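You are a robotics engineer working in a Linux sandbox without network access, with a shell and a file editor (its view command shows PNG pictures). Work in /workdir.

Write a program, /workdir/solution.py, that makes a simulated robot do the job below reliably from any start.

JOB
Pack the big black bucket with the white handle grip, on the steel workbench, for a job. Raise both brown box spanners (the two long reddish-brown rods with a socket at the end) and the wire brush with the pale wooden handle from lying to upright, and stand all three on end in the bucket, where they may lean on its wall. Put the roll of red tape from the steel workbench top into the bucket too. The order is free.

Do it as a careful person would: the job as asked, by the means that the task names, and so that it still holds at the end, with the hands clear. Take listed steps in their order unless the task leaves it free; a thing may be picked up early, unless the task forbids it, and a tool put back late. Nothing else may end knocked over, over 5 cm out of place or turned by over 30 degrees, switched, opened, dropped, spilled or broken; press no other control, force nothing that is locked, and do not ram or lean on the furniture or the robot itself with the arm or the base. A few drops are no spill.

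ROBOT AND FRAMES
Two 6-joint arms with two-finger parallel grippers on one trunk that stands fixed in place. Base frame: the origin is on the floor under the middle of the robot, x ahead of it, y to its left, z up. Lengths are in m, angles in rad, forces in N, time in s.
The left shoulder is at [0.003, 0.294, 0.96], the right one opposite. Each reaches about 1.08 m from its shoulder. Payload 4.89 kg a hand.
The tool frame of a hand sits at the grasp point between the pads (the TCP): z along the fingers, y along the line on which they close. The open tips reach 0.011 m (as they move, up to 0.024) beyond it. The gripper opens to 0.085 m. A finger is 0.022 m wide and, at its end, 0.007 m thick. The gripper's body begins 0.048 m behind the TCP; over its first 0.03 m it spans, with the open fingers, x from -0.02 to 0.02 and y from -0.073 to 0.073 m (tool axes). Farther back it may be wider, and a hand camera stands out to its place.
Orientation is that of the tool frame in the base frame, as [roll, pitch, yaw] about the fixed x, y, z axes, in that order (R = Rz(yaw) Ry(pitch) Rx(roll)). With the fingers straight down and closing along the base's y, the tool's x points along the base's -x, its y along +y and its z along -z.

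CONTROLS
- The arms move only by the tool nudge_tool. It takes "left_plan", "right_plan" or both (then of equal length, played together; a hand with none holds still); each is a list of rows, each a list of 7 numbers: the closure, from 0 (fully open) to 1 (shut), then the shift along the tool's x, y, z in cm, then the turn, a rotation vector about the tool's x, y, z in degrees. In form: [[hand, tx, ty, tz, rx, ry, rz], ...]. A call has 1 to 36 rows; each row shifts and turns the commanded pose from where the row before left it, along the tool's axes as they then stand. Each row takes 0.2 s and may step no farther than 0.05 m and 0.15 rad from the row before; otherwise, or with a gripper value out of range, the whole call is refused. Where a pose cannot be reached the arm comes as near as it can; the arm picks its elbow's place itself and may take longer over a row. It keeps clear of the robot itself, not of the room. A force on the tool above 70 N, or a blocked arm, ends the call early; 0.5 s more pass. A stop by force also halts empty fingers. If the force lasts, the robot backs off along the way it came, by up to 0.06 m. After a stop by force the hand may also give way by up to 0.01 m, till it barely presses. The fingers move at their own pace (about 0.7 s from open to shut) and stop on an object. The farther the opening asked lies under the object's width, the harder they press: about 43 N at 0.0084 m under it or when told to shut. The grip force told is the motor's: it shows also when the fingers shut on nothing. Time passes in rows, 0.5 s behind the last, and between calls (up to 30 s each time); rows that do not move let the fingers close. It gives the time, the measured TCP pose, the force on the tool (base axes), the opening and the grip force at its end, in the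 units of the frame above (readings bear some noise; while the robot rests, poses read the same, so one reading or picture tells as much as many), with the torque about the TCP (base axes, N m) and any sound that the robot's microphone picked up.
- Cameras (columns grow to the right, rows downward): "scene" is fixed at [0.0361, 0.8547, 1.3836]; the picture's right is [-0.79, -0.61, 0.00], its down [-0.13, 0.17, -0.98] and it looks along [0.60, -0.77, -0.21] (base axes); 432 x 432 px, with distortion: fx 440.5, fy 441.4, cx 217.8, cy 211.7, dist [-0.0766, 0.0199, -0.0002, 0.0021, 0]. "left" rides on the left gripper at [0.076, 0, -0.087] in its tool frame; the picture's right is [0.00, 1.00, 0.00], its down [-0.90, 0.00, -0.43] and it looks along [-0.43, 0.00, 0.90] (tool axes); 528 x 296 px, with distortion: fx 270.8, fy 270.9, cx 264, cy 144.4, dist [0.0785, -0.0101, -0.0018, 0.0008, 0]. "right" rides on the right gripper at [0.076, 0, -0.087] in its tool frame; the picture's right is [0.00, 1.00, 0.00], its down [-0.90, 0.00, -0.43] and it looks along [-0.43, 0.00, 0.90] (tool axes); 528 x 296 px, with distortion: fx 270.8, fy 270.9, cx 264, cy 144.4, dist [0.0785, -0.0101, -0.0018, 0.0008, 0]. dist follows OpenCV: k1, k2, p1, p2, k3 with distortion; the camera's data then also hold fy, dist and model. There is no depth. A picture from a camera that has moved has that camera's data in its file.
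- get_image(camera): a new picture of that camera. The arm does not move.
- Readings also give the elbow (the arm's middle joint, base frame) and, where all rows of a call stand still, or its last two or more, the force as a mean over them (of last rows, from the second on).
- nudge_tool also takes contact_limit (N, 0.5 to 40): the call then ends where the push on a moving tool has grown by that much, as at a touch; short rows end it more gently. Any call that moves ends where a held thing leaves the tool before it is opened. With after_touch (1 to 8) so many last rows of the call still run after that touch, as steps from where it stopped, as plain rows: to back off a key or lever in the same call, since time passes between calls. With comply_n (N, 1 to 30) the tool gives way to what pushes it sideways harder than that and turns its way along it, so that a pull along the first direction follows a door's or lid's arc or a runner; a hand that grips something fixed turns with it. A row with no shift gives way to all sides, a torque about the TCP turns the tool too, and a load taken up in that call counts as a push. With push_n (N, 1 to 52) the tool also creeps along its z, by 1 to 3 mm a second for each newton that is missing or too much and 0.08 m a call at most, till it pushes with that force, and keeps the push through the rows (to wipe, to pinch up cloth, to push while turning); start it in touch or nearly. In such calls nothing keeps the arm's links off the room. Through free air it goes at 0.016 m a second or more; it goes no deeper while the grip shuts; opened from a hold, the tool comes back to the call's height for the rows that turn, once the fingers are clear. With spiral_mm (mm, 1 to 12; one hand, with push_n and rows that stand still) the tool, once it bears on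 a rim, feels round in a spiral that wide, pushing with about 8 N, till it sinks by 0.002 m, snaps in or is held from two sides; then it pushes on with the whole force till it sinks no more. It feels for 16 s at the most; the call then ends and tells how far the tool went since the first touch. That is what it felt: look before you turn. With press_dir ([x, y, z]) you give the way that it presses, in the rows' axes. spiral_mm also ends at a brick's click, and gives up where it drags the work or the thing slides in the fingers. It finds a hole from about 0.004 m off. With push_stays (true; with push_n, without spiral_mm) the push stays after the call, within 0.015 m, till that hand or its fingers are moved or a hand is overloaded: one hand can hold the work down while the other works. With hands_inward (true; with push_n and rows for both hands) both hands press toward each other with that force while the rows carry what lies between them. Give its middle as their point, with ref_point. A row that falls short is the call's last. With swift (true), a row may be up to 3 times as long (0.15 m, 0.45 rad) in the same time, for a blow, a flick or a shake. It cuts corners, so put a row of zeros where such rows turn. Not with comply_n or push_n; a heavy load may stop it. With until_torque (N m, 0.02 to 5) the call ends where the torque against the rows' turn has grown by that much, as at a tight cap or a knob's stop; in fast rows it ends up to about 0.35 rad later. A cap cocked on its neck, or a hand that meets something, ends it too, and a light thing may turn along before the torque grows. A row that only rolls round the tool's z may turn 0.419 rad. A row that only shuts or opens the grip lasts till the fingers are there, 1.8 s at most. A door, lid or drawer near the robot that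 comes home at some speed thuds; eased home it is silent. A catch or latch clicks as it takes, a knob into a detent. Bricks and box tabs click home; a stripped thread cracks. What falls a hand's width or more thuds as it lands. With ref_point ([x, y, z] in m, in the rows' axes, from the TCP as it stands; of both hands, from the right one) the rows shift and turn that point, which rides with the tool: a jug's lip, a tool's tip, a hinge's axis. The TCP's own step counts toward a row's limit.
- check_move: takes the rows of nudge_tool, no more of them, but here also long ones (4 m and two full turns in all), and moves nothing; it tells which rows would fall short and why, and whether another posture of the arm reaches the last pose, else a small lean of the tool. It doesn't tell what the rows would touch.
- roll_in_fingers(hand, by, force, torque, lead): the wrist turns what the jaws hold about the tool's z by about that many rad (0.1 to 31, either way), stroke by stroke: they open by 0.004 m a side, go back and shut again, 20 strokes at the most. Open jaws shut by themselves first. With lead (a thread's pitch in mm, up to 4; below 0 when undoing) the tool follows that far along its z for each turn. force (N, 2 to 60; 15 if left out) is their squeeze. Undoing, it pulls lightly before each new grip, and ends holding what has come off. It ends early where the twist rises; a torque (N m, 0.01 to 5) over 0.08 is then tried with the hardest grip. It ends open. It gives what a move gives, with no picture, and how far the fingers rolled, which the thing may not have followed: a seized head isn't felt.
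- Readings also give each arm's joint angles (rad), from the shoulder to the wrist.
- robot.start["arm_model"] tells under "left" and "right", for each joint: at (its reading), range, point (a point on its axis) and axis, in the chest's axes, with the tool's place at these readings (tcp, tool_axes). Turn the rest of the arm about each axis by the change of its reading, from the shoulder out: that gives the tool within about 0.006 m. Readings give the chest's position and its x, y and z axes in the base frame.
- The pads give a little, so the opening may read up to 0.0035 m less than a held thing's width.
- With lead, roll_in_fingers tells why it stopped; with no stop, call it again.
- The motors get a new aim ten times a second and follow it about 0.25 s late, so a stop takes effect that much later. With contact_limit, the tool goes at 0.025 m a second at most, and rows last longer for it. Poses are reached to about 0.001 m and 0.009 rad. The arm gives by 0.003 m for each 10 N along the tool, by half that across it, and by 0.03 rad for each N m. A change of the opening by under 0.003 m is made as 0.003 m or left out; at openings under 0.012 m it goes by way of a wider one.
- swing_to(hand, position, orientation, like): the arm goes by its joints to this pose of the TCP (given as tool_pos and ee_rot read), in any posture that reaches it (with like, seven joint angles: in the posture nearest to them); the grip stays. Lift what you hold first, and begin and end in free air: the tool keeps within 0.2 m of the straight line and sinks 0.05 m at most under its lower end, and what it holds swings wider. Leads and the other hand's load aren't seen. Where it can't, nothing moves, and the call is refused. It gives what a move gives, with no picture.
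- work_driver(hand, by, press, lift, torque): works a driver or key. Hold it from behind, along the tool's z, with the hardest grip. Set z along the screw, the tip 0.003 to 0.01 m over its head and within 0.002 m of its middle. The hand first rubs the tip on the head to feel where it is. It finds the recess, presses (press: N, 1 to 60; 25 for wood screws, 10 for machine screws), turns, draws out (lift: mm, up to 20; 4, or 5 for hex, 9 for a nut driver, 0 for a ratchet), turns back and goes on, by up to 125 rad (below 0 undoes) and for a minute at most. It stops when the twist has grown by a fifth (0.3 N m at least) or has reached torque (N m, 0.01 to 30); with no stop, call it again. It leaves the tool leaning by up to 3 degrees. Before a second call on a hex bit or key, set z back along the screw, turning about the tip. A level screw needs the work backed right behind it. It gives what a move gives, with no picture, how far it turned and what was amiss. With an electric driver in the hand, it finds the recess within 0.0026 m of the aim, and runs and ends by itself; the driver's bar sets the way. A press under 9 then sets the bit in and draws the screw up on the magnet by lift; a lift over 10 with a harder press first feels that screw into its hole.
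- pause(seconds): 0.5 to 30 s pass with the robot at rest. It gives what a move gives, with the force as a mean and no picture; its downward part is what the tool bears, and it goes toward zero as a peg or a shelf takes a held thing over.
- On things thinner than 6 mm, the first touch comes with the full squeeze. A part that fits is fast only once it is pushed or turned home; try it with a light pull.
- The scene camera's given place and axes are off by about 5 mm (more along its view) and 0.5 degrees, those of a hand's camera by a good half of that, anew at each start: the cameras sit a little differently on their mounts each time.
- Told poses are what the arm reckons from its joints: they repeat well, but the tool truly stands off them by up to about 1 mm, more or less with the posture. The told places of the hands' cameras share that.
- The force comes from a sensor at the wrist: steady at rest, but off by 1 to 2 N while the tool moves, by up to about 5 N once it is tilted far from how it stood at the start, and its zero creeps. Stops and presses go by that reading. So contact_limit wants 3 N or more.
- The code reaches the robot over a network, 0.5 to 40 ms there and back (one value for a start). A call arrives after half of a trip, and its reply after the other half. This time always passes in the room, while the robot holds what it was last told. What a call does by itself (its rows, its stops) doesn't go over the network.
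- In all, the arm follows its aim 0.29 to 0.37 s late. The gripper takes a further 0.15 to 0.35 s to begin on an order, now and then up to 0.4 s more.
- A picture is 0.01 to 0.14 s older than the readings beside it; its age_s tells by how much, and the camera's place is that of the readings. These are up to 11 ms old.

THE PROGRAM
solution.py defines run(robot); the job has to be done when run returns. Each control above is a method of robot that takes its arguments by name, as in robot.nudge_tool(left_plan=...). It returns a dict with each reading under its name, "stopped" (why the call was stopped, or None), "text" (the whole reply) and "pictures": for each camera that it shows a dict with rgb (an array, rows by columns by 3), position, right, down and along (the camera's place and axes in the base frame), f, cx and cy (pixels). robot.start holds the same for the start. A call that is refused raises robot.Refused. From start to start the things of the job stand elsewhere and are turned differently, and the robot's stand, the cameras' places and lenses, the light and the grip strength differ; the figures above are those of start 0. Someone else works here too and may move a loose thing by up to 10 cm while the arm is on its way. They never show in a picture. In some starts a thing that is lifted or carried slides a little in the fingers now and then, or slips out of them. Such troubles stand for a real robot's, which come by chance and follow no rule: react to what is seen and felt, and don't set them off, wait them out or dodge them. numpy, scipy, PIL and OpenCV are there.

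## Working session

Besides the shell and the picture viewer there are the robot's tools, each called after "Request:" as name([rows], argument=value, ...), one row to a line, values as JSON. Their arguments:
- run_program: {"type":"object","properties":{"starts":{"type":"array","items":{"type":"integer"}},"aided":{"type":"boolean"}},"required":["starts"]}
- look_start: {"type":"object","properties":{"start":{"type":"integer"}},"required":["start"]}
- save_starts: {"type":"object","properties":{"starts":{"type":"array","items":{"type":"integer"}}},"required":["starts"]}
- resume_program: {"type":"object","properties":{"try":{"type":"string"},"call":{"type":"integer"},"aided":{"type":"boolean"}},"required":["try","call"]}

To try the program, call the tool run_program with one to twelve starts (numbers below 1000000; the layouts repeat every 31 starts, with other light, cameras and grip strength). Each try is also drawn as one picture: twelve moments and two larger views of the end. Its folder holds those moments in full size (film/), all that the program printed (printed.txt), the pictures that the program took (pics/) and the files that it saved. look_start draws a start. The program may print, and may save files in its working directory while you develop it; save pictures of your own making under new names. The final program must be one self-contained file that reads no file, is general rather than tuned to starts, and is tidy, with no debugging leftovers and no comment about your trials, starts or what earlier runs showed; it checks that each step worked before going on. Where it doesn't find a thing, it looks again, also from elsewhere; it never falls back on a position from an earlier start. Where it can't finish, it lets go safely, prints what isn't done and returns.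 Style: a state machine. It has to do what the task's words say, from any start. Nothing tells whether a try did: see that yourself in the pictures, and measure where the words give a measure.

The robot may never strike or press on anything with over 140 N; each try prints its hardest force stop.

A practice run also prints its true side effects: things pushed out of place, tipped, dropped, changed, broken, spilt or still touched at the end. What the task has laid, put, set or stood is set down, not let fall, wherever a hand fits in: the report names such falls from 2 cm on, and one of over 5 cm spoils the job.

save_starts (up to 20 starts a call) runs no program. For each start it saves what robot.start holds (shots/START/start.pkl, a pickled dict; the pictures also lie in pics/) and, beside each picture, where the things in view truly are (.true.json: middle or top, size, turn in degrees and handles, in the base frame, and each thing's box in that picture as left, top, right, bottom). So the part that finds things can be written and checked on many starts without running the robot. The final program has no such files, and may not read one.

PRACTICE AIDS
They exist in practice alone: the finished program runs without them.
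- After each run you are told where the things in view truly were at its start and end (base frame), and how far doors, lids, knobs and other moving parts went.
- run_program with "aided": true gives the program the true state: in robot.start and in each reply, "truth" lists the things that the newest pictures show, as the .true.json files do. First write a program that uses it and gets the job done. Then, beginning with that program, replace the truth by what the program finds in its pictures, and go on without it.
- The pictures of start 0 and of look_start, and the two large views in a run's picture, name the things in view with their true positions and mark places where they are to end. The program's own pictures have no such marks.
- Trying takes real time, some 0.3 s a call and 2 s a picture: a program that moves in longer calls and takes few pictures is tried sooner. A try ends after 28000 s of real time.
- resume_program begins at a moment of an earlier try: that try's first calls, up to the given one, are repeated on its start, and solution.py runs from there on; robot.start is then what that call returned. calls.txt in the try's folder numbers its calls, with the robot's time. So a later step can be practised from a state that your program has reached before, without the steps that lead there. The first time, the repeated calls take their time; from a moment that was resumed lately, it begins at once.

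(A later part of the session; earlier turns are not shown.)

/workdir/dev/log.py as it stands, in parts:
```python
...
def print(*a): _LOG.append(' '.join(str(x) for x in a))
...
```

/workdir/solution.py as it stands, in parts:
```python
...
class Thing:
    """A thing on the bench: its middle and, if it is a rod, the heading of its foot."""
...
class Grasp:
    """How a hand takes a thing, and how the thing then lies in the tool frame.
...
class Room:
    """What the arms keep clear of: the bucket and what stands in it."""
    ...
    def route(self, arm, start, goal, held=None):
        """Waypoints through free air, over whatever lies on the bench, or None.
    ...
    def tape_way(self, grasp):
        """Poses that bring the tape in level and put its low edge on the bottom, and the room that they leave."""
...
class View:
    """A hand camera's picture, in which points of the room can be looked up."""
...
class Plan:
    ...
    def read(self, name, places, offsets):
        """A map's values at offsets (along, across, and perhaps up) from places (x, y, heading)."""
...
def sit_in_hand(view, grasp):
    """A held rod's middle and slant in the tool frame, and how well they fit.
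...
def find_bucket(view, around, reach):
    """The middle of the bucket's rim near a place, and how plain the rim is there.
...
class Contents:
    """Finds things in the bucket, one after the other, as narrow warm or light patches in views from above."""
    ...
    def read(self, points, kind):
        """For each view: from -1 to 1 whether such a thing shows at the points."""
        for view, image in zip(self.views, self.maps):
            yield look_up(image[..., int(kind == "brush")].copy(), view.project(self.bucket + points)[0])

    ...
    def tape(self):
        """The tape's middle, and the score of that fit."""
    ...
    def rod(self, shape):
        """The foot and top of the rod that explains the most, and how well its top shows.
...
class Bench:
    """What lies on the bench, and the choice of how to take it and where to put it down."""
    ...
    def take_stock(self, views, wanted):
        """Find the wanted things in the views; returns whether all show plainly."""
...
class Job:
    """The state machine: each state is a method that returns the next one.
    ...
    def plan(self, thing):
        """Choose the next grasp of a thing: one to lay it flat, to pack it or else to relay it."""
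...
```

```bash
cd /workdir && cat > dev/t42.py <<'E'
import pickle,glob,numpy as np,sys,ast
def load(f):
    import types; m=types.ModuleType(f); sys.modules[f]=m; exec(open(f).read(),m.__dict__); return m
A,B=load('dev/v2/final_v5.py'),load('solution.py')
class R: start=pickle.load(open(sorted(glob.glob('shots/*/start.pkl'))[0],'rb'))
for run in ('023_start124','023_start128','020_start110'):
    S=pickle.load(open(f'runs/{run}/shots.pkl','rb')); out=[]
    for M in (A,B):
        V=lambda s:M.View(s['pic'],s['pos'],s['axes'],s['width']); o=[]
        j=M.Job(R); c,sc=M.find_bucket(V(S[0]),np.array([.7,.36]),.25); o+=[c]
        j.room=M.Room(c); j.bench=b=M.Bench(j.room); b.first_free=lambda p:b.front+.3-p[...,0]
        b.take_stock([V(s) for s in S if s['state']=='survey'][:3],M.WANTED)
        for t in b.things:
            o+=[t.centre,t.heading,t.score]
            if j.plan(t): o+=[j.grasp.pose, j.spot.centre if j.spot else 0]
        C=M.Contents([V(s) for s in S if s['state']=='inspect'][-2:],c)
        o+=list(C.tape())+[x for sh in(M.BRUSH,M.SPANNER) for r in [C.rod(sh)] for x in (np.array(r[0]),r[1])]
        g=M.Grasp(j.left,M.Thing(M.SPANNER,(.7,-.3),270),0,40,-.025,.044)
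        o+=list(M.sit_in_hand(V([s for s in S if s['state']=='insert'][0]),g))
        gt=M.Grasp(j.left,M.Thing(M.TAPE,(.7,0)),180,-14,0,.08); w=j.room.tape_way(gt); o+=[np.array(w[0]),w[1], np.array(j.room.route(j.left,gt.over,w[0][0],gt))]
        out.append(o)
    print(run,len(out[0]),len(out[1]),max(float(np.abs(np.array(a)-np.array(b)).max()) for a,b in zip(*out)))
# unused names
src=open('solution.py').read(); T=ast.parse(src)
defs=[n.name for n in ast.walk(T) if isinstance(n,(ast.FunctionDef,ast.ClassDef))]+[t.id for n in T.body if isinstance(n,ast.Assign) for x in n.targets for t in ast.walk(x) if isinstance(t,ast.Name)]
used={n.id for n in ast.walk(T) if isinstance(n,ast.Name) and isinstance(n.ctx,ast.Load)}|{n.attr for n in ast.walk(T) if isinstance(n,ast.Attribute) and isinstance(n.ctx,ast.Load)}
print('unused',[d for d in defs if d not in used and not d.startswith('__')])
print('unused attrs',{n.attr for n in ast.walk(T) if isinstance(n,ast.Attribute) and isinstance(n.ctx,ast.Store)}-used)
for f in [n for n in ast.walk(T) if isinstance(n,ast.FunctionDef)]:
    st={n.id for n in ast.walk(f) if isinstance(n,ast.Name) and isinstance(n.ctx,ast.Store)}|{a.arg for a in f.args.args}
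    ld={n.id for n in ast.walk(f) if isinstance(n,ast.Name) and isinstance(n.ctx,ast.Load)}
    if st-ld-{'_','self'}: print(f.name,st-ld-{'_','self'})
E
python3 dev/t42.py
```

```text
023_start124 33 33 0.0
023_start128 33 33 0.0
020_start110 33 33 0.0
unused []
unused attrs set()
```

Request:
run_program(starts=[201,202,203,204,205,206,207,208,209,210,211,212])

```text
start 201: the program ran to its end; ended at 706 s after 279 calls; force stops 0; side effects: none; picture: runs/024_start201/film.png
truly, at the start (base frame, m): box spanner middle [0.772, -0.511, 0.865], turned -119.0 degrees; bucket middle [0.71, 0.36, 0.982], turned -90.0 degrees; box spanner middle [0.81, -0.085, 0.865], turned -90.0 degrees; wire brush middle [0.688, -0.12, 0.87], turned -99.0 degrees; insulating tape middle [0.677, 0.084, 0.859], turned -161.0 degrees; bucket handle middle [0.577, 0.36, 1.088], turned to 93.0 degrees (shut 93.0, open -93.0)
truly, at the end (base frame, m): box spanner middle [0.757, 0.288, 1.007], turned 123.0 degrees; bucket middle [0.71, 0.361, 0.982], turned -89.0 degrees; box spanner middle [0.712, 0.449, 1.007], turned -90.0 degrees; wire brush middle [0.783, 0.38, 0.982], turned -170.0 degrees; insulating tape middle [0.674, 0.35, 0.863], turned -163.0 degrees; bucket handle middle [0.578, 0.359, 1.088], turned to 93.0 degrees (shut 93.0, open -93.0)
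truly, parts that move: bucket handle turns from 93 (shut) to -93 (open) degrees: 93 at the start, 93 to 93 on the way, 93 at the end; bench vice jaw slides from 0 (shut) to 80 (open) mm: 60 at the start, 60 to 60 on the way, 60 at the end; ball valve lever turns from 0 (shut) to 90 (open) degrees: 0 at the start, 0 to 0 on the way, 0 at the end; carton flap turns from -90 (shut) to 172 (open) degrees: 115.6 at the start, 20 to 115.6 on the way, 20 at the end; bench vice screw turns from 0 (shut) to 4800 (open) degrees: 3600 at the start, 3600 to 3600 on the way, 3600 at the end; carton flap turns from -90 (shut) to 172 (open) degrees: 115.6 at the start, 115.6 to 115.6 on the way, 115.6 at the end; carton flap turns from -90 (shut) to 172 (open) degrees: 125.5 at the start, 125.5 to 125.5 on the way, 125.5 at the end
Setback: stopped in row 4 (right hand): the held thing left the tool; the commanded pose is now the measured one
Setback: stopped in row 6 (left hand): the held thing left the tool; the commanded pose is now the measured one
Setback: stopped in row 6 (left hand): the held thing left the tool; the commanded pose is now the measured one
Setback: stopped in row 6 (left hand): the held thing left the tool; the commanded pose is now the measured one
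Done: the tape lies in the bucket, and the brush and both spanners stand in it.

start 202: the program ran to its end; ended at 543 s after 213 calls; force stops 0; side effects: none; picture: runs/024_start202/film.png
truly, at the start (base frame, m): box spanner middle [0.756, -0.401, 0.865], turned -89.0 degrees; bucket middle [0.71, 0.36, 0.982], turned -90.0 degrees; box spanner middle [0.765, -0.029, 0.865], turned -84.0 degrees; wire brush middle [0.684, -0.083, 0.87], turned 99.0 degrees; insulating tape middle [0.692, 0.104, 0.859], turned 0.0 degrees; bucket handle middle [0.577, 0.36, 1.088], turned to 93.0 degrees (shut 93.0, open -93.0)
truly, at the end (base frame, m): box spanner middle [0.756, 0.288, 1.006], turned 124.0 degrees; bucket middle [0.709, 0.36, 0.982], turned -90.0 degrees; box spanner middle [0.712, 0.447, 1.006], turned -92.0 degrees; wire brush middle [0.795, 0.385, 0.983], turned -165.0 degrees; insulating tape middle [0.672, 0.347, 0.863], turned -9.0 degrees; bucket handle middle [0.577, 0.361, 1.088], turned to 93.0 degrees (shut 93.0, open -93.0)
truly, parts that move: bucket handle turns from 93 (shut) to -93 (open) degrees: 93 at the start, 93 to 93 on the way, 93 at the end; bench vice jaw slides from 0 (shut) to 80 (open) mm: 60 at the start, 60 to 60 on the way, 60 at the end; ball valve lever turns from 0 (shut) to 90 (open) degrees: 0 at the start, 0 to 0 on the way, 0 at the end; right workbench drawer slides from 0 (shut) to 360 (open) mm: 0 at the start, 0 to 0 on the way, 0 at the end; carton flap turns from -90 (shut) to 172 (open) degrees: 115.6 at the start, 20 to 115.6 on the way, 20 at the end; bench vice screw turns from 0 (shut) to 4800 (open) degrees: 3600 at the start, 3600 to 3600 on the way, 3600 at the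 end; carton flap turns from -90 (shut) to 172 (open) degrees: 115.6 at the start, 115.6 to 115.6 on the way, 115.6 at the end; carton flap turns from -90 (shut) to 172 (open) degrees: 125.5 at the start, 125.5 to 125.5 on the way, 125.5 at the end
Setback: stopped in row 8 (left hand): the held thing left the tool; the commanded pose is now the measured one
Done: the tape lies in the bucket, and the brush and both spanners stand in it.

start 203: the program ran to its end; ended at 682 s after 268 calls; force stops 0; side effects: none; picture: runs/024_start203/film.png
truly, at the start (base frame, m): box spanner middle [0.81, -0.415, 0.865], turned -90.0 degrees; bucket middle [0.71, 0.36, 0.982], turned -90.0 degrees; box spanner middle [0.81, -0.085, 0.865], turned -90.0 degrees; wire brush middle [0.682, -0.139, 0.87], turned 53.0 degrees; insulating tape middle [0.755, 0.166, 0.859], turned -141.0 degrees; bucket handle middle [0.577, 0.36, 1.088], turned to 93.0 degrees (shut 93.0, open -93.0)
truly, at the end (base frame, m): box spanner middle [0.752, 0.285, 1.007], turned 121.0 degrees; bucket middle [0.71, 0.362, 0.982], turned -90.0 degrees; box spanner middle [0.71, 0.447, 1.006], turned -89.0 degrees; wire brush middle [0.784, 0.376, 0.982], turned -171.0 degrees; insulating tape middle [0.676, 0.345, 0.863], turned -117.0 degrees; bucket handle middle [0.577, 0.361, 1.088], turned to 93.0 degrees (shut 93.0, open -93.0)
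truly, parts that move: bucket handle turns from 93 (shut) to -93 (open) degrees: 93 at the start, 93 to 93 on the way, 93 at the end; bench vice jaw slides from 0 (shut) to 80 (open) mm: 60 at the start, 60 to 60 on the way, 60 at the end; ball valve lever turns from 0 (shut) to 90 (open) degrees: 0 at the start, 0 to 0 on the way, 0 at the end; carton flap turns from -90 (shut) to 172 (open) degrees: 115.6 at the start, 20 to 115.6 on the way, 20 at the end; bench vice screw turns from 0 (shut) to 4800 (open) degrees: 3600 at the start, 3600 to 3600 on the way, 3600 at the end; carton flap turns from -90 (shut) to 172 (open) degrees: 115.6 at the start, 115.6 to 115.6 on the way, 115.6 at the end; carton flap turns from -90 (shut) to 172 (open) degrees: 125.5 at the start, 125.5 to 125.5 on the way, 125.5 at the end; right workbench drawer slides from 0 (shut) to 360 (open) mm: 0 at the start, 0 to 0 on the way, 0 at the end
Setback: the tape is not in the fingers
Setback: stopped in row 4 (right hand): the held thing left the tool; the commanded pose is now the measured one
Setback: stopped in row 5 (left hand): the held thing left the tool; the commanded pose is now the measured one
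Setback: stopped in row 7 (left hand): the held thing left the tool; the commanded pose is now the measured one
Done: the tape lies in the bucket, and the brush and both spanners stand in it.

start 204: the program ran to its end; ended at 626 s after 255 calls; force stops 0; side effects: none; picture: runs/024_start204/film.png
truly, at the start (base frame, m): box spanner middle [0.722, -0.454, 0.865], turned -113.0 degrees; bucket middle [0.66, 0.36, 0.982], turned -90.0 degrees; box spanner middle [0.704, -0.121, 0.865], turned -89.0 degrees; wire brush middle [0.64, -0.1, 0.87], turned 90.0 degrees; insulating tape middle [0.781, 0.018, 0.859], turned -96.0 degrees; bucket handle middle [0.527, 0.36, 1.088], turned to 93.0 degrees (shut 93.0, open -93.0)
truly, at the end (base frame, m): box spanner middle [0.706, 0.287, 1.007], turned 119.0 degrees; bucket middle [0.66, 0.36, 0.982], turned -90.0 degrees; box spanner middle [0.662, 0.447, 1.006], turned -92.0 degrees; wire brush middle [0.737, 0.385, 0.983], turned -150.0 degrees; insulating tape middle [0.63, 0.35, 0.863], turned 138.0 degrees; bucket handle middle [0.527, 0.36, 1.088], turned to 93.0 degrees (shut 93.0, open -93.0); bench vice jaw middle [0.614, -0.68, 0.953], slid to 0.06 (shut 0.0, open 0.08)
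truly, parts that move: bucket handle turns from 93 (shut) to -93 (open) degrees: 93 at the start, 93 to 93 on the way, 93 at the end; bench vice jaw slides from 0 (shut) to 80 (open) mm: 60 at the start, 60 to 60 on the way, 60 at the end; ball valve lever turns from 0 (shut) to 90 (open) degrees: 0 at the start, 0 to 0 on the way, 0 at the end; carton flap turns from -90 (shut) to 172 (open) degrees: 115.6 at the start, 20 to 115.6 on the way, 20 at the end; bench vice screw turns from 0 (shut) to 4800 (open) degrees: 3600 at the start, 3600 to 3600 on the way, 3600 at the end; carton flap turns from -90 (shut) to 172 (open) degrees: 115.6 at the start, 115.6 to 115.6 on the way, 115.6 at the end; carton flap turns from -90 (shut) to 172 (open) degrees: 125.5 at the start, 125.5 to 125.5 on the way, 125.5 at the end
Setback: the spanner at (0.71, -0.12) is no longer there
Setback: stopped in row 4 (right hand): the held thing left the tool; the commanded pose is now the measured one
Setback: stopped in row 4 (right hand): the held thing left the tool; the commanded pose is now the measured one
Setback: stopped in row 7 (left hand): the held thing left the tool; the commanded pose is now the measured one
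Done: the tape lies in the bucket, and the brush and both spanners stand in it.

start 205: the program ran to its end; ended at 472 s after 186 calls; force stops 0; side effects: none; picture: runs/024_start205/film.png
truly, at the start (base frame, m): box spanner middle [0.682, -0.456, 0.865], turned -118.0 degrees; bucket middle [0.66, 0.36, 0.982], turned -90.0 degrees; box spanner middle [0.76, -0.085, 0.865], turned -90.0 degrees; wire brush middle [0.653, -0.091, 0.87], turned -99.0 degrees; insulating tape middle [0.587, 0.109, 0.859], turned 100.0 degrees; bucket handle middle [0.527, 0.36, 1.088], turned to 93.0 degrees (shut 93.0, open -93.0)
truly, at the end (base frame, m): box spanner middle [0.707, 0.286, 1.007], turned 123.0 degrees; bucket middle [0.66, 0.361, 0.982], turned -90.0 degrees; box spanner middle [0.665, 0.447, 1.006], turned -90.0 degrees; wire brush middle [0.717, 0.374, 0.986], turned -165.0 degrees; insulating tape middle [0.63, 0.342, 0.863], turned 66.0 degrees; bucket handle middle [0.527, 0.361, 1.088], turned to 93.0 degrees (shut 93.0, open -93.0); bench vice jaw middle [0.614, -0.68, 0.953], slid to 0.06 (shut 0.0, open 0.08)
truly, parts that move: bucket handle turns from 93 (shut) to -93 (open) degrees: 93 at the start, 93 to 93 on the way, 93 at the end; bench vice jaw slides from 0 (shut) to 80 (open) mm: 60 at the start, 60 to 60 on the way, 60 at the end; ball valve lever turns from 0 (shut) to 90 (open) degrees: 0 at the start, 0 to 0 on the way, 0 at the end; left workbench drawer slides from 0 (shut) to 360 (open) mm: 0 at the start, 0 to 0 on the way, 0 at the end; carton flap turns from -90 (shut) to 172 (open) degrees: 115.6 at the start, 20 to 115.6 on the way, 20 at the end; bench vice screw turns from 0 (shut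) to 4800 (open) degrees: 3600 at the start, 3600 to 3600 on the way, 3600 at the end; carton flap turns from -90 (shut) to 172 (open) degrees: 115.6 at the start, 115.6 to 115.6 on the way, 115.6 at the end; carton flap turns from -90 (shut) to 172 (open) degrees: 125.5 at the start, 125.5 to 125.5 on the way, 125.5 at the end
Done: the tape lies in the bucket, and the brush and both spanners stand in it.

start 206: the program ran to its end; ended at 610 s after 241 calls; force stops 0; side effects: none; picture: runs/024_start206/film.png
truly, at the start (base frame, m): box spanner middle [0.81, -0.465, 0.865], turned -90.0 degrees; bucket middle [0.71, 0.31, 0.982], turned -90.0 degrees; box spanner middle [0.81, -0.135, 0.865], turned -90.0 degrees; wire brush middle [0.673, -0.233, 0.87], turned 125.0 degrees; insulating tape middle [0.718, -0.057, 0.859], turned -107.0 degrees; bucket handle middle [0.577, 0.31, 1.088], turned to 93.0 degrees (shut 93.0, open -93.0)
truly, at the end (base frame, m): box spanner middle [0.711, 0.399, 1.007], turned -92.0 degrees; bucket middle [0.71, 0.31, 0.982], turned -90.0 degrees; box spanner middle [0.754, 0.237, 1.006], turned -57.0 degrees; wire brush middle [0.794, 0.334, 0.983], turned -165.0 degrees; insulating tape middle [0.677, 0.301, 0.863], turned 125.0 degrees; bucket handle middle [0.577, 0.31, 1.088], turned to 93.0 degrees (shut 93.0, open -93.0)
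truly, parts that move: bucket handle turns from 93 (shut) to -93 (open) degrees: 93 at the start, 93 to 93 on the way, 93 at the end; bench vice jaw slides from 0 (shut) to 80 (open) mm: 60 at the start, 60 to 60 on the way, 60 at the end; ball valve lever turns from 0 (shut) to 90 (open) degrees: 0 at the start, 0 to 0 on the way, 0 at the end; carton flap turns from -90 (shut) to 172 (open) degrees: 115.6 at the start, 20 to 115.6 on the way, 20 at the end; bench vice screw turns from 0 (shut) to 4800 (open) degrees: 3600 at the start, 3600 to 3600 on the way, 3600 at the end; carton flap turns from -90 (shut) to 172 (open) degrees: 115.6 at the start, 115.6 to 115.6 on the way, 115.6 at the end; carton flap turns from -90 (shut) to 172 (open) degrees: 125.5 at the start, 125.5 to 125.5 on the way, 125.5 at the end
Setback: stopped in row 6 (left hand): the held thing left the tool; the commanded pose is now the measured one
Setback: stopped in row 4 (right hand): the held thing left the tool; the commanded pose is now the measured one
Setback: stopped in row 9 (left hand): the held thing left the tool; the commanded pose is now the measured one
Done: the tape lies in the bucket, and the brush and both spanners stand in it.

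start 207: the program ran to its end; ended at 528 s after 217 calls; force stops 0; side effects: none; picture: runs/024_start207/film.png
truly, at the start (base frame, m): box spanner middle [0.794, -0.405, 0.865], turned -102.0 degrees; bucket middle [0.71, 0.36, 0.982], turned -90.0 degrees; box spanner middle [0.826, -0.058, 0.865], turned -89.0 degrees; wire brush middle [0.697, -0.081, 0.87], turned -106.0 degrees; insulating tape middle [0.751, 0.135, 0.859], turned 130.0 degrees; bucket handle middle [0.577, 0.36, 1.088], turned to 93.0 degrees (shut 93.0, open -93.0)
truly, at the end (base frame, m): box spanner middle [0.754, 0.283, 1.008], turned 123.0 degrees; bucket middle [0.71, 0.36, 0.982], turned -90.0 degrees; box spanner middle [0.712, 0.446, 1.006], turned -91.0 degrees; wire brush middle [0.77, 0.373, 0.986], turned -166.0 degrees; insulating tape middle [0.672, 0.344, 0.863], turned 103.0 degrees; bucket handle middle [0.577, 0.361, 1.088], turned to 93.0 degrees (shut 93.0, open -93.0)
truly, parts that move: bucket handle turns from 93 (shut) to -93 (open) degrees: 93 at the start, 93 to 93 on the way, 93 at the end; bench vice jaw slides from 0 (shut) to 80 (open) mm: 60 at the start, 60 to 60 on the way, 60 at the end; ball valve lever turns from 0 (shut) to 90 (open) degrees: 0 at the start, 0 to 0 on the way, 0 at the end; left workbench drawer slides from 0 (shut) to 360 (open) mm: 0 at the start, 0 to 0 on the way, 0 at the end; right workbench drawer slides from 0 (shut) to 360 (open) mm: 0 at the start, 0 to 0 on the way, 0 at the end; carton flap turns from -90 (shut) to 172 (open) degrees: 115.6 at the start, 20 to 115.6 on the way, 20 at the end; carton flap turns from -90 (shut) to 172 (open) degrees: 115.6 at the start, 115.6 to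 115.6 on the way, 115.6 at the end; carton flap turns from -90 (shut) to 172 (open) degrees: 125.5 at the start, 125.5 to 125.5 on the way, 125.5 at the end
Setback: the tape at (0.75, 0.14) is no longer there
Setback: stopped in row 4 (right hand): the held thing left the tool; the commanded pose is now the measured one
Done: the tape lies in the bucket, and the brush and both spanners stand in it.

start 208: the program ran to its end; ended at 482 s after 187 calls; force stops 0; side effects: none; picture: runs/024_start208/film.png
truly, at the start (base frame, m): box spanner middle [0.849, -0.441, 0.865], turned -80.0 degrees; bucket middle [0.76, 0.36, 0.982], turned -90.0 degrees; box spanner middle [0.86, -0.085, 0.865], turned -90.0 degrees; wire brush middle [0.73, -0.146, 0.87], turned 95.0 degrees; insulating tape middle [0.754, 0.115, 0.859], turned 101.0 degrees; bucket handle middle [0.627, 0.36, 1.088], turned to 93.0 degrees (shut 93.0, open -93.0)
truly, at the end (base frame, m): box spanner middle [0.808, 0.285, 1.007], turned 120.0 degrees; bucket middle [0.761, 0.361, 0.982], turned -90.0 degrees; box spanner middle [0.763, 0.447, 1.006], turned -90.0 degrees; wire brush middle [0.848, 0.383, 0.984], turned -165.0 degrees; insulating tape middle [0.728, 0.346, 0.863], turned -4.0 degrees; bucket handle middle [0.628, 0.36, 1.088], turned to 93.0 degrees (shut 93.0, open -93.0)
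truly, parts that move: bucket handle turns from 93 (shut) to -93 (open) degrees: 93 at the start, 93 to 93 on the way, 93 at the end; bench vice jaw slides from 0 (shut) to 80 (open) mm: 60 at the start, 60 to 60 on the way, 60 at the end; ball valve lever turns from 0 (shut) to 90 (open) degrees: 0 at the start, 0 to 0 on the way, 0 at the end; carton flap turns from -90 (shut) to 172 (open) degrees: 115.6 at the start, 20 to 115.6 on the way, 20 at the end; bench vice screw turns from 0 (shut) to 4800 (open) degrees: 3600 at the start, 3600 to 3600 on the way, 3600 at the end; carton flap turns from -90 (shut) to 172 (open) degrees: 115.6 at the start, 115.6 to 115.6 on the way, 115.6 at the end; carton flap turns from -90 (shut) to 172 (open) degrees: 125.5 at the start, 125.5 to 125.5 on the way, 125.5 at the end
Done: the tape lies in the bucket, and the brush and both spanners stand in it.

start 209: the program ran to its end; ended at 514 s after 205 calls; force stops 0; side effects: none; picture: runs/024_start209/film.png
truly, at the start (base frame, m): box spanner middle [0.76, -0.365, 0.865], turned -90.0 degrees; bucket middle [0.66, 0.41, 0.982], turned -90.0 degrees; box spanner middle [0.769, 0.067, 0.865], turned -91.0 degrees; wire brush middle [0.662, -0.046, 0.87], turned -69.0 degrees; insulating tape middle [0.614, 0.179, 0.859], turned 22.0 degrees; bucket handle middle [0.527, 0.41, 1.088], turned to 93.0 degrees (shut 93.0, open -93.0)
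truly, at the end (base frame, m): box spanner middle [0.705, 0.335, 1.007], turned 118.0 degrees; bucket middle [0.66, 0.41, 0.982], turned -90.0 degrees; box spanner middle [0.663, 0.503, 1.008], turned 85.0 degrees; wire brush middle [0.752, 0.433, 0.984], turned -165.0 degrees; insulating tape middle [0.637, 0.396, 0.863], turned 45.0 degrees; bucket handle middle [0.527, 0.41, 1.088], turned to 93.0 degrees (shut 93.0, open -93.0); bench vice jaw middle [0.614, -0.63, 0.953], slid to 0.06 (shut 0.0, open 0.08); bench vice screw middle [0.474, -0.63, 0.874], turned to 3600.0 degrees (shut 0.0, open 4800.0)
truly, parts that move: bucket handle turns from 93 (shut) to -93 (open) degrees: 93 at the start, 93 to 93 on the way, 93 at the end; bench vice jaw slides from 0 (shut) to 80 (open) mm: 60 at the start, 60 to 60 on the way, 60 at the end; bench vice screw turns from 0 (shut) to 4800 (open) degrees: 3600 at the start, 3600 to 3600 on the way, 3600 at the end; ball valve lever turns from 0 (shut) to 90 (open) degrees: 0 at the start, 0 to 0 on the way, 0 at the end; carton flap turns from -90 (shut) to 172 (open) degrees: 115.6 at the start, 20 to 115.6 on the way, 115.6 at the end; carton flap turns from -90 (shut) to 172 (open) degrees: 115.6 at the start, 115.6 to 115.6 on the way, 115.6 at the end; carton flap turns from -90 (shut) to 172 (open) degrees: 125.5 at the start, 125.5 to 125.5 on the way, 125.5 at the end
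Setback: the tape is not in the fingers
Setback: stopped in row 4 (right hand): the held thing left the tool; the commanded pose is now the measured one
Done: the tape lies in the bucket, and the brush and both spanners stand in it.

start 210: the program ran to its end; ended at 517 s after 200 calls; force stops 0; side effects: none; picture: runs/024_start210/film.png
truly, at the start (base frame, m): box spanner middle [0.709, -0.485, 0.865], turned -82.0 degrees; bucket middle [0.71, 0.31, 0.982], turned -90.0 degrees; box spanner middle [0.812, -0.158, 0.865], turned -86.0 degrees; wire brush middle [0.679, -0.156, 0.87], turned 90.0 degrees; insulating tape middle [0.659, 0.046, 0.859], turned 10.0 degrees; bucket handle middle [0.577, 0.31, 1.088], turned to 93.0 degrees (shut 93.0, open -93.0)
truly, at the end (base frame, m): box spanner middle [0.753, 0.234, 1.007], turned 121.0 degrees; bucket middle [0.71, 0.31, 0.982], turned -90.0 degrees; box spanner middle [0.711, 0.396, 1.006], turned -90.0 degrees; wire brush middle [0.796, 0.33, 0.983], turned -165.0 degrees; insulating tape middle [0.68, 0.298, 0.863], turned -32.0 degrees; bucket handle middle [0.577, 0.311, 1.088], turned to 93.0 degrees (shut 93.0, open -93.0)
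truly, parts that move: bucket handle turns from 93 (shut) to -93 (open) degrees: 93 at the start, 93 to 93 on the way, 93 at the end; bench vice jaw slides from 0 (shut) to 80 (open) mm: 60 at the start, 60 to 60 on the way, 60 at the end; ball valve lever turns from 0 (shut) to 90 (open) degrees: 0 at the start, 0 to 0 on the way, 0 at the end; carton flap turns from -90 (shut) to 172 (open) degrees: 115.6 at the start, 20 to 125.5 on the way, 20 at the end; bench vice screw turns from 0 (shut) to 4800 (open) degrees: 3600 at the start, 3600 to 3600 on the way, 3600 at the end; carton flap turns from -90 (shut) to 172 (open) degrees: 115.6 at the start, 115.6 to 115.6 on the way, 115.6 at the end; carton flap turns from -90 (shut) to 172 (open) degrees: 125.5 at the start, 125.5 to 125.5 on the way, 125.5 at the end
Done: the tape lies in the bucket, and the brush and both spanners stand in it.

start 211: the program ran to its end; ended at 466 s after 188 calls; force stops 0; side effects: none; picture: runs/024_start211/film.png
truly, at the start (base frame, m): box spanner middle [0.745, -0.403, 0.865], turned -101.0 degrees; bucket middle [0.66, 0.41, 0.982], turned -90.0 degrees; box spanner middle [0.76, -0.035, 0.865], turned -90.0 degrees; wire brush middle [0.691, -0.064, 0.87], turned 82.0 degrees; insulating tape middle [0.592, 0.175, 0.859], turned 178.0 degrees; bucket handle middle [0.527, 0.41, 1.088], turned to 93.0 degrees (shut 93.0, open -93.0)
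truly, at the end (base frame, m): box spanner middle [0.703, 0.334, 1.007], turned 121.0 degrees; bucket middle [0.66, 0.41, 0.982], turned -90.0 degrees; box spanner middle [0.659, 0.497, 1.006], turned -88.0 degrees; wire brush middle [0.747, 0.432, 0.983], turned -165.0 degrees; insulating tape middle [0.63, 0.377, 0.863], turned 109.0 degrees; bucket handle middle [0.527, 0.41, 1.088], turned to 93.0 degrees (shut 93.0, open -93.0); bench vice jaw middle [0.614, -0.63, 0.953], slid to 0.06 (shut 0.0, open 0.08); bench vice screw middle [0.474, -0.63, 0.874], turned to 3600.0 degrees (shut 0.0, open 4800.0)
truly, parts that move: bucket handle turns from 93 (shut) to -93 (open) degrees: 93 at the start, 93 to 93 on the way, 93 at the end; bench vice jaw slides from 0 (shut) to 80 (open) mm: 60 at the start, 60 to 60 on the way, 60 at the end; bench vice screw turns from 0 (shut) to 4800 (open) degrees: 3600 at the start, 3600 to 3600 on the way, 3600 at the end; ball valve lever turns from 0 (shut) to 90 (open) degrees: 0 at the start, 0 to 0 on the way, 0 at the end; carton flap turns from -90 (shut) to 172 (open) degrees: 115.6 at the start, 20 to 115.6 on the way, 20 at the end; carton flap turns from -90 (shut) to 172 (open) degrees: 115.6 at the start, 115.6 to 115.6 on the way, 115.6 at the end; carton flap turns from -90 (shut) to 172 (open) degrees: 125.5 at the start, 125.5 to 125.5 on the way, 125.5 at the end
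Setback: the tape is not in the fingers
Done: the tape lies in the bucket, and the brush and both spanners stand in it.

start 212: the program ran to its end; ended at 475 s after 187 calls; force stops 0; side effects: none; picture: runs/024_start212/film.png
truly, at the start (base frame, m): box spanner middle [0.76, -0.365, 0.865], turned -90.0 degrees; bucket middle [0.66, 0.41, 0.982], turned -90.0 degrees; box spanner middle [0.76, -0.035, 0.865], turned -90.0 degrees; wire brush middle [0.642, -0.095, 0.87], turned 112.0 degrees; insulating tape middle [0.621, 0.201, 0.859], turned 133.0 degrees; bucket handle middle [0.527, 0.41, 1.088], turned to 93.0 degrees (shut 93.0, open -93.0)
truly, at the end (base frame, m): box spanner middle [0.705, 0.335, 1.007], turned 122.0 degrees; bucket middle [0.66, 0.41, 0.982], turned -90.0 degrees; box spanner middle [0.661, 0.499, 1.007], turned 90.0 degrees; wire brush middle [0.747, 0.433, 0.983], turned -165.0 degrees; insulating tape middle [0.631, 0.395, 0.863], turned 48.0 degrees; bucket handle middle [0.527, 0.41, 1.088], turned to 93.0 degrees (shut 93.0, open -93.0); bench vice jaw middle [0.614, -0.63, 0.953], slid to 0.06 (shut 0.0, open 0.08); bench vice screw middle [0.474, -0.63, 0.874], turned to 3600.0 degrees (shut 0.0, open 4800.0)
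truly, parts that move: bucket handle turns from 93 (shut) to -93 (open) degrees: 93 at the start, 93 to 93 on the way, 93 at the end; bench vice jaw slides from 0 (shut) to 80 (open) mm: 60 at the start, 60 to 60 on the way, 60 at the end; bench vice screw turns from 0 (shut) to 4800 (open) degrees: 3600 at the start, 3600 to 3600 on the way, 3600 at the end; ball valve lever turns from 0 (shut) to 90 (open) degrees: 0 at the start, 0 to 0 on the way, 0 at the end; carton flap turns from -90 (shut) to 172 (open) degrees: 115.6 at the start, 20 to 115.6 on the way, 115.6 at the end; carton flap turns from -90 (shut) to 172 (open) degrees: 115.6 at the start, 115.6 to 115.6 on the way, 115.6 at the end; carton flap turns from -90 (shut) to 172 (open) degrees: 125.5 at the start, 125.5 to 125.5 on the way, 125.5 at the end
Done: the tape lies in the bucket, and the brush and both spanners stand in it.
```

```bash
cd /workdir && cp solution.py dev/v2/final_v6.py; ls runs/024_start203 runs/024_start203/pics | head -30; sed -n 14,30p runs/024_start203/calls.txt | cut -c1-250; grep -c "left the tool" runs/024_*/printed.txt; python3 - <<'E'
import glob,numpy as np,cv2
from PIL import Image
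ims=[]
for d in sorted(glob.glob('/workdir/runs/024_*')):
    f=sorted(glob.glob(d+'/pics/*left.png'))[-1]
    im=(255*(np.array(Image.open(f).convert('RGB'))/255.)**(1/1.4)).astype(np.uint8)[:, 100:430].copy()
    cv2.putText(im,d[-3:],(3,16),0,0.55,(0,255,0)); ims.append(im)
Image.fromarray(np.vstack([np.hstack(ims[i:i+4]) for i in range(0,12,4)])).save('/workdir/v/a.png')
E
```

```text
runs/024_start203:
calls.txt
film
film.png
pics
printed.txt
solution.py

runs/024_start203/pics:
000_left.json
000_left.png
000_right.json
000_right.png
000_scene.json
000_scene.png
002_left.json
002_left.png
008_left.json
008_left.png
012_left.json
012_left.png
016_right.json
016_right.png
018_right.json
018_right.png
021_right.json
021_right.png
025_right.json
025_right.png
028_right.json
14 33.3 s get_image
15 35.2 s nudge_tool
16 35.2 s get_image
17 40.5 s nudge_tool
18 44.2 s nudge_tool
19 44.2 s get_image
20 51.6 s nudge_tool
21 51.6 s get_image
22 54.5 s nudge_tool
23 56.6 s nudge_tool
24 57.5 s nudge_tool
25 59.4 s nudge_tool
26 61.9 s nudge_tool
27 65.6 s nudge_tool
28 65.6 s get_image
29 67.5 s nudge_tool
30 67.5 s get_image
runs/024_start201/printed.txt:4
runs/024_start202/printed.txt:1
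runs/024_start203/printed.txt:3
runs/024_start204/printed.txt:3
runs/024_start205/printed.txt:0
runs/024_start206/printed.txt:3
runs/024_start207/printed.txt:1
runs/024_start208/printed.txt:0
runs/024_start209/printed.txt:1
runs/024_start210/printed.txt:0
runs/024_start211/printed.txt:0
runs/024_start212/printed.txt:0
```

View /workdir/v/a.png

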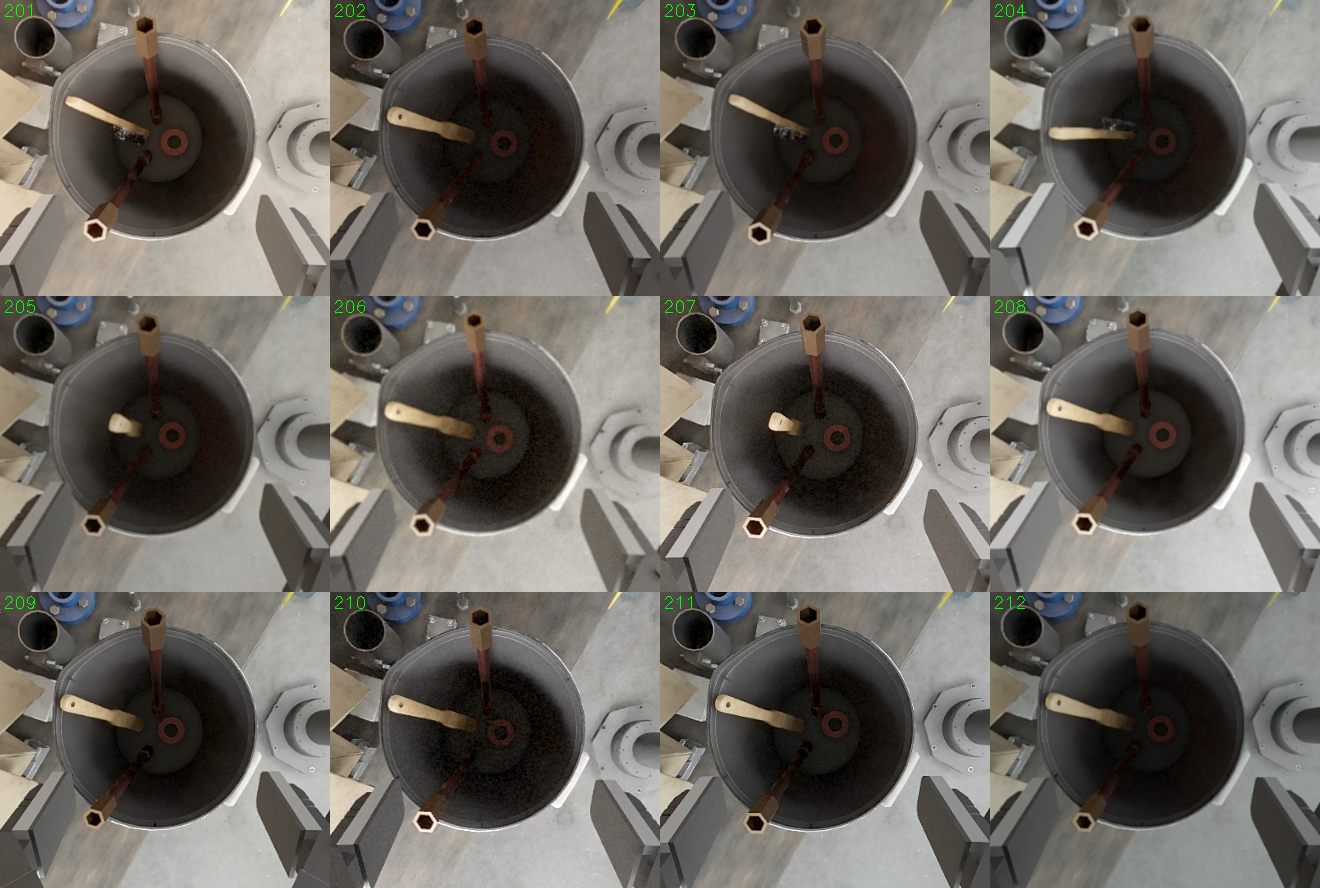

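```bash
cd /workdir; python3 - <<'E'
import glob,numpy as np,cv2,os
from PIL import Image
rows=[]
for s in (203,209,211):
    d=f'/workdir/runs/024_start{s}'
    fs=sorted(f for f in glob.glob(d+'/pics/*.png') if not os.path.basename(f).startswith('000'))
    print(s,[os.path.basename(f)[:5] for f in fs[:14]])
    r=[]
    for i in (6,7,10):
        im=np.array(Image.open(fs[i]).convert('RGB')).copy(); cv2.putText(im,'%d %s'%(s,os.path.basename(fs[i])),(3,16),0,0.55,(0,255,0)); r.append(im)
    rows.append(np.hstack(r))
Image.fromarray(np.vstack(rows)).save('/workdir/v/a.png')
E
```

```text
203 ['002_l', '008_l', '012_l', '016_r', '018_r', '021_r', '025_r', '028_r', '037_r', '040_r', '042_r', '046_r', '049_r', '061_r']
209 ['002_l', '008_l', '012_l', '016_r', '018_r', '021_r', '025_r', '028_r', '037_r', '039_r', '041_r', '045_r', '048_r', '060_r']
211 ['002_l', '008_l', '012_l', '016_r', '018_r', '021_r', '025_r', '028_r', '037_r', '039_r', '041_r', '046_l', '049_l', '064_l']
```

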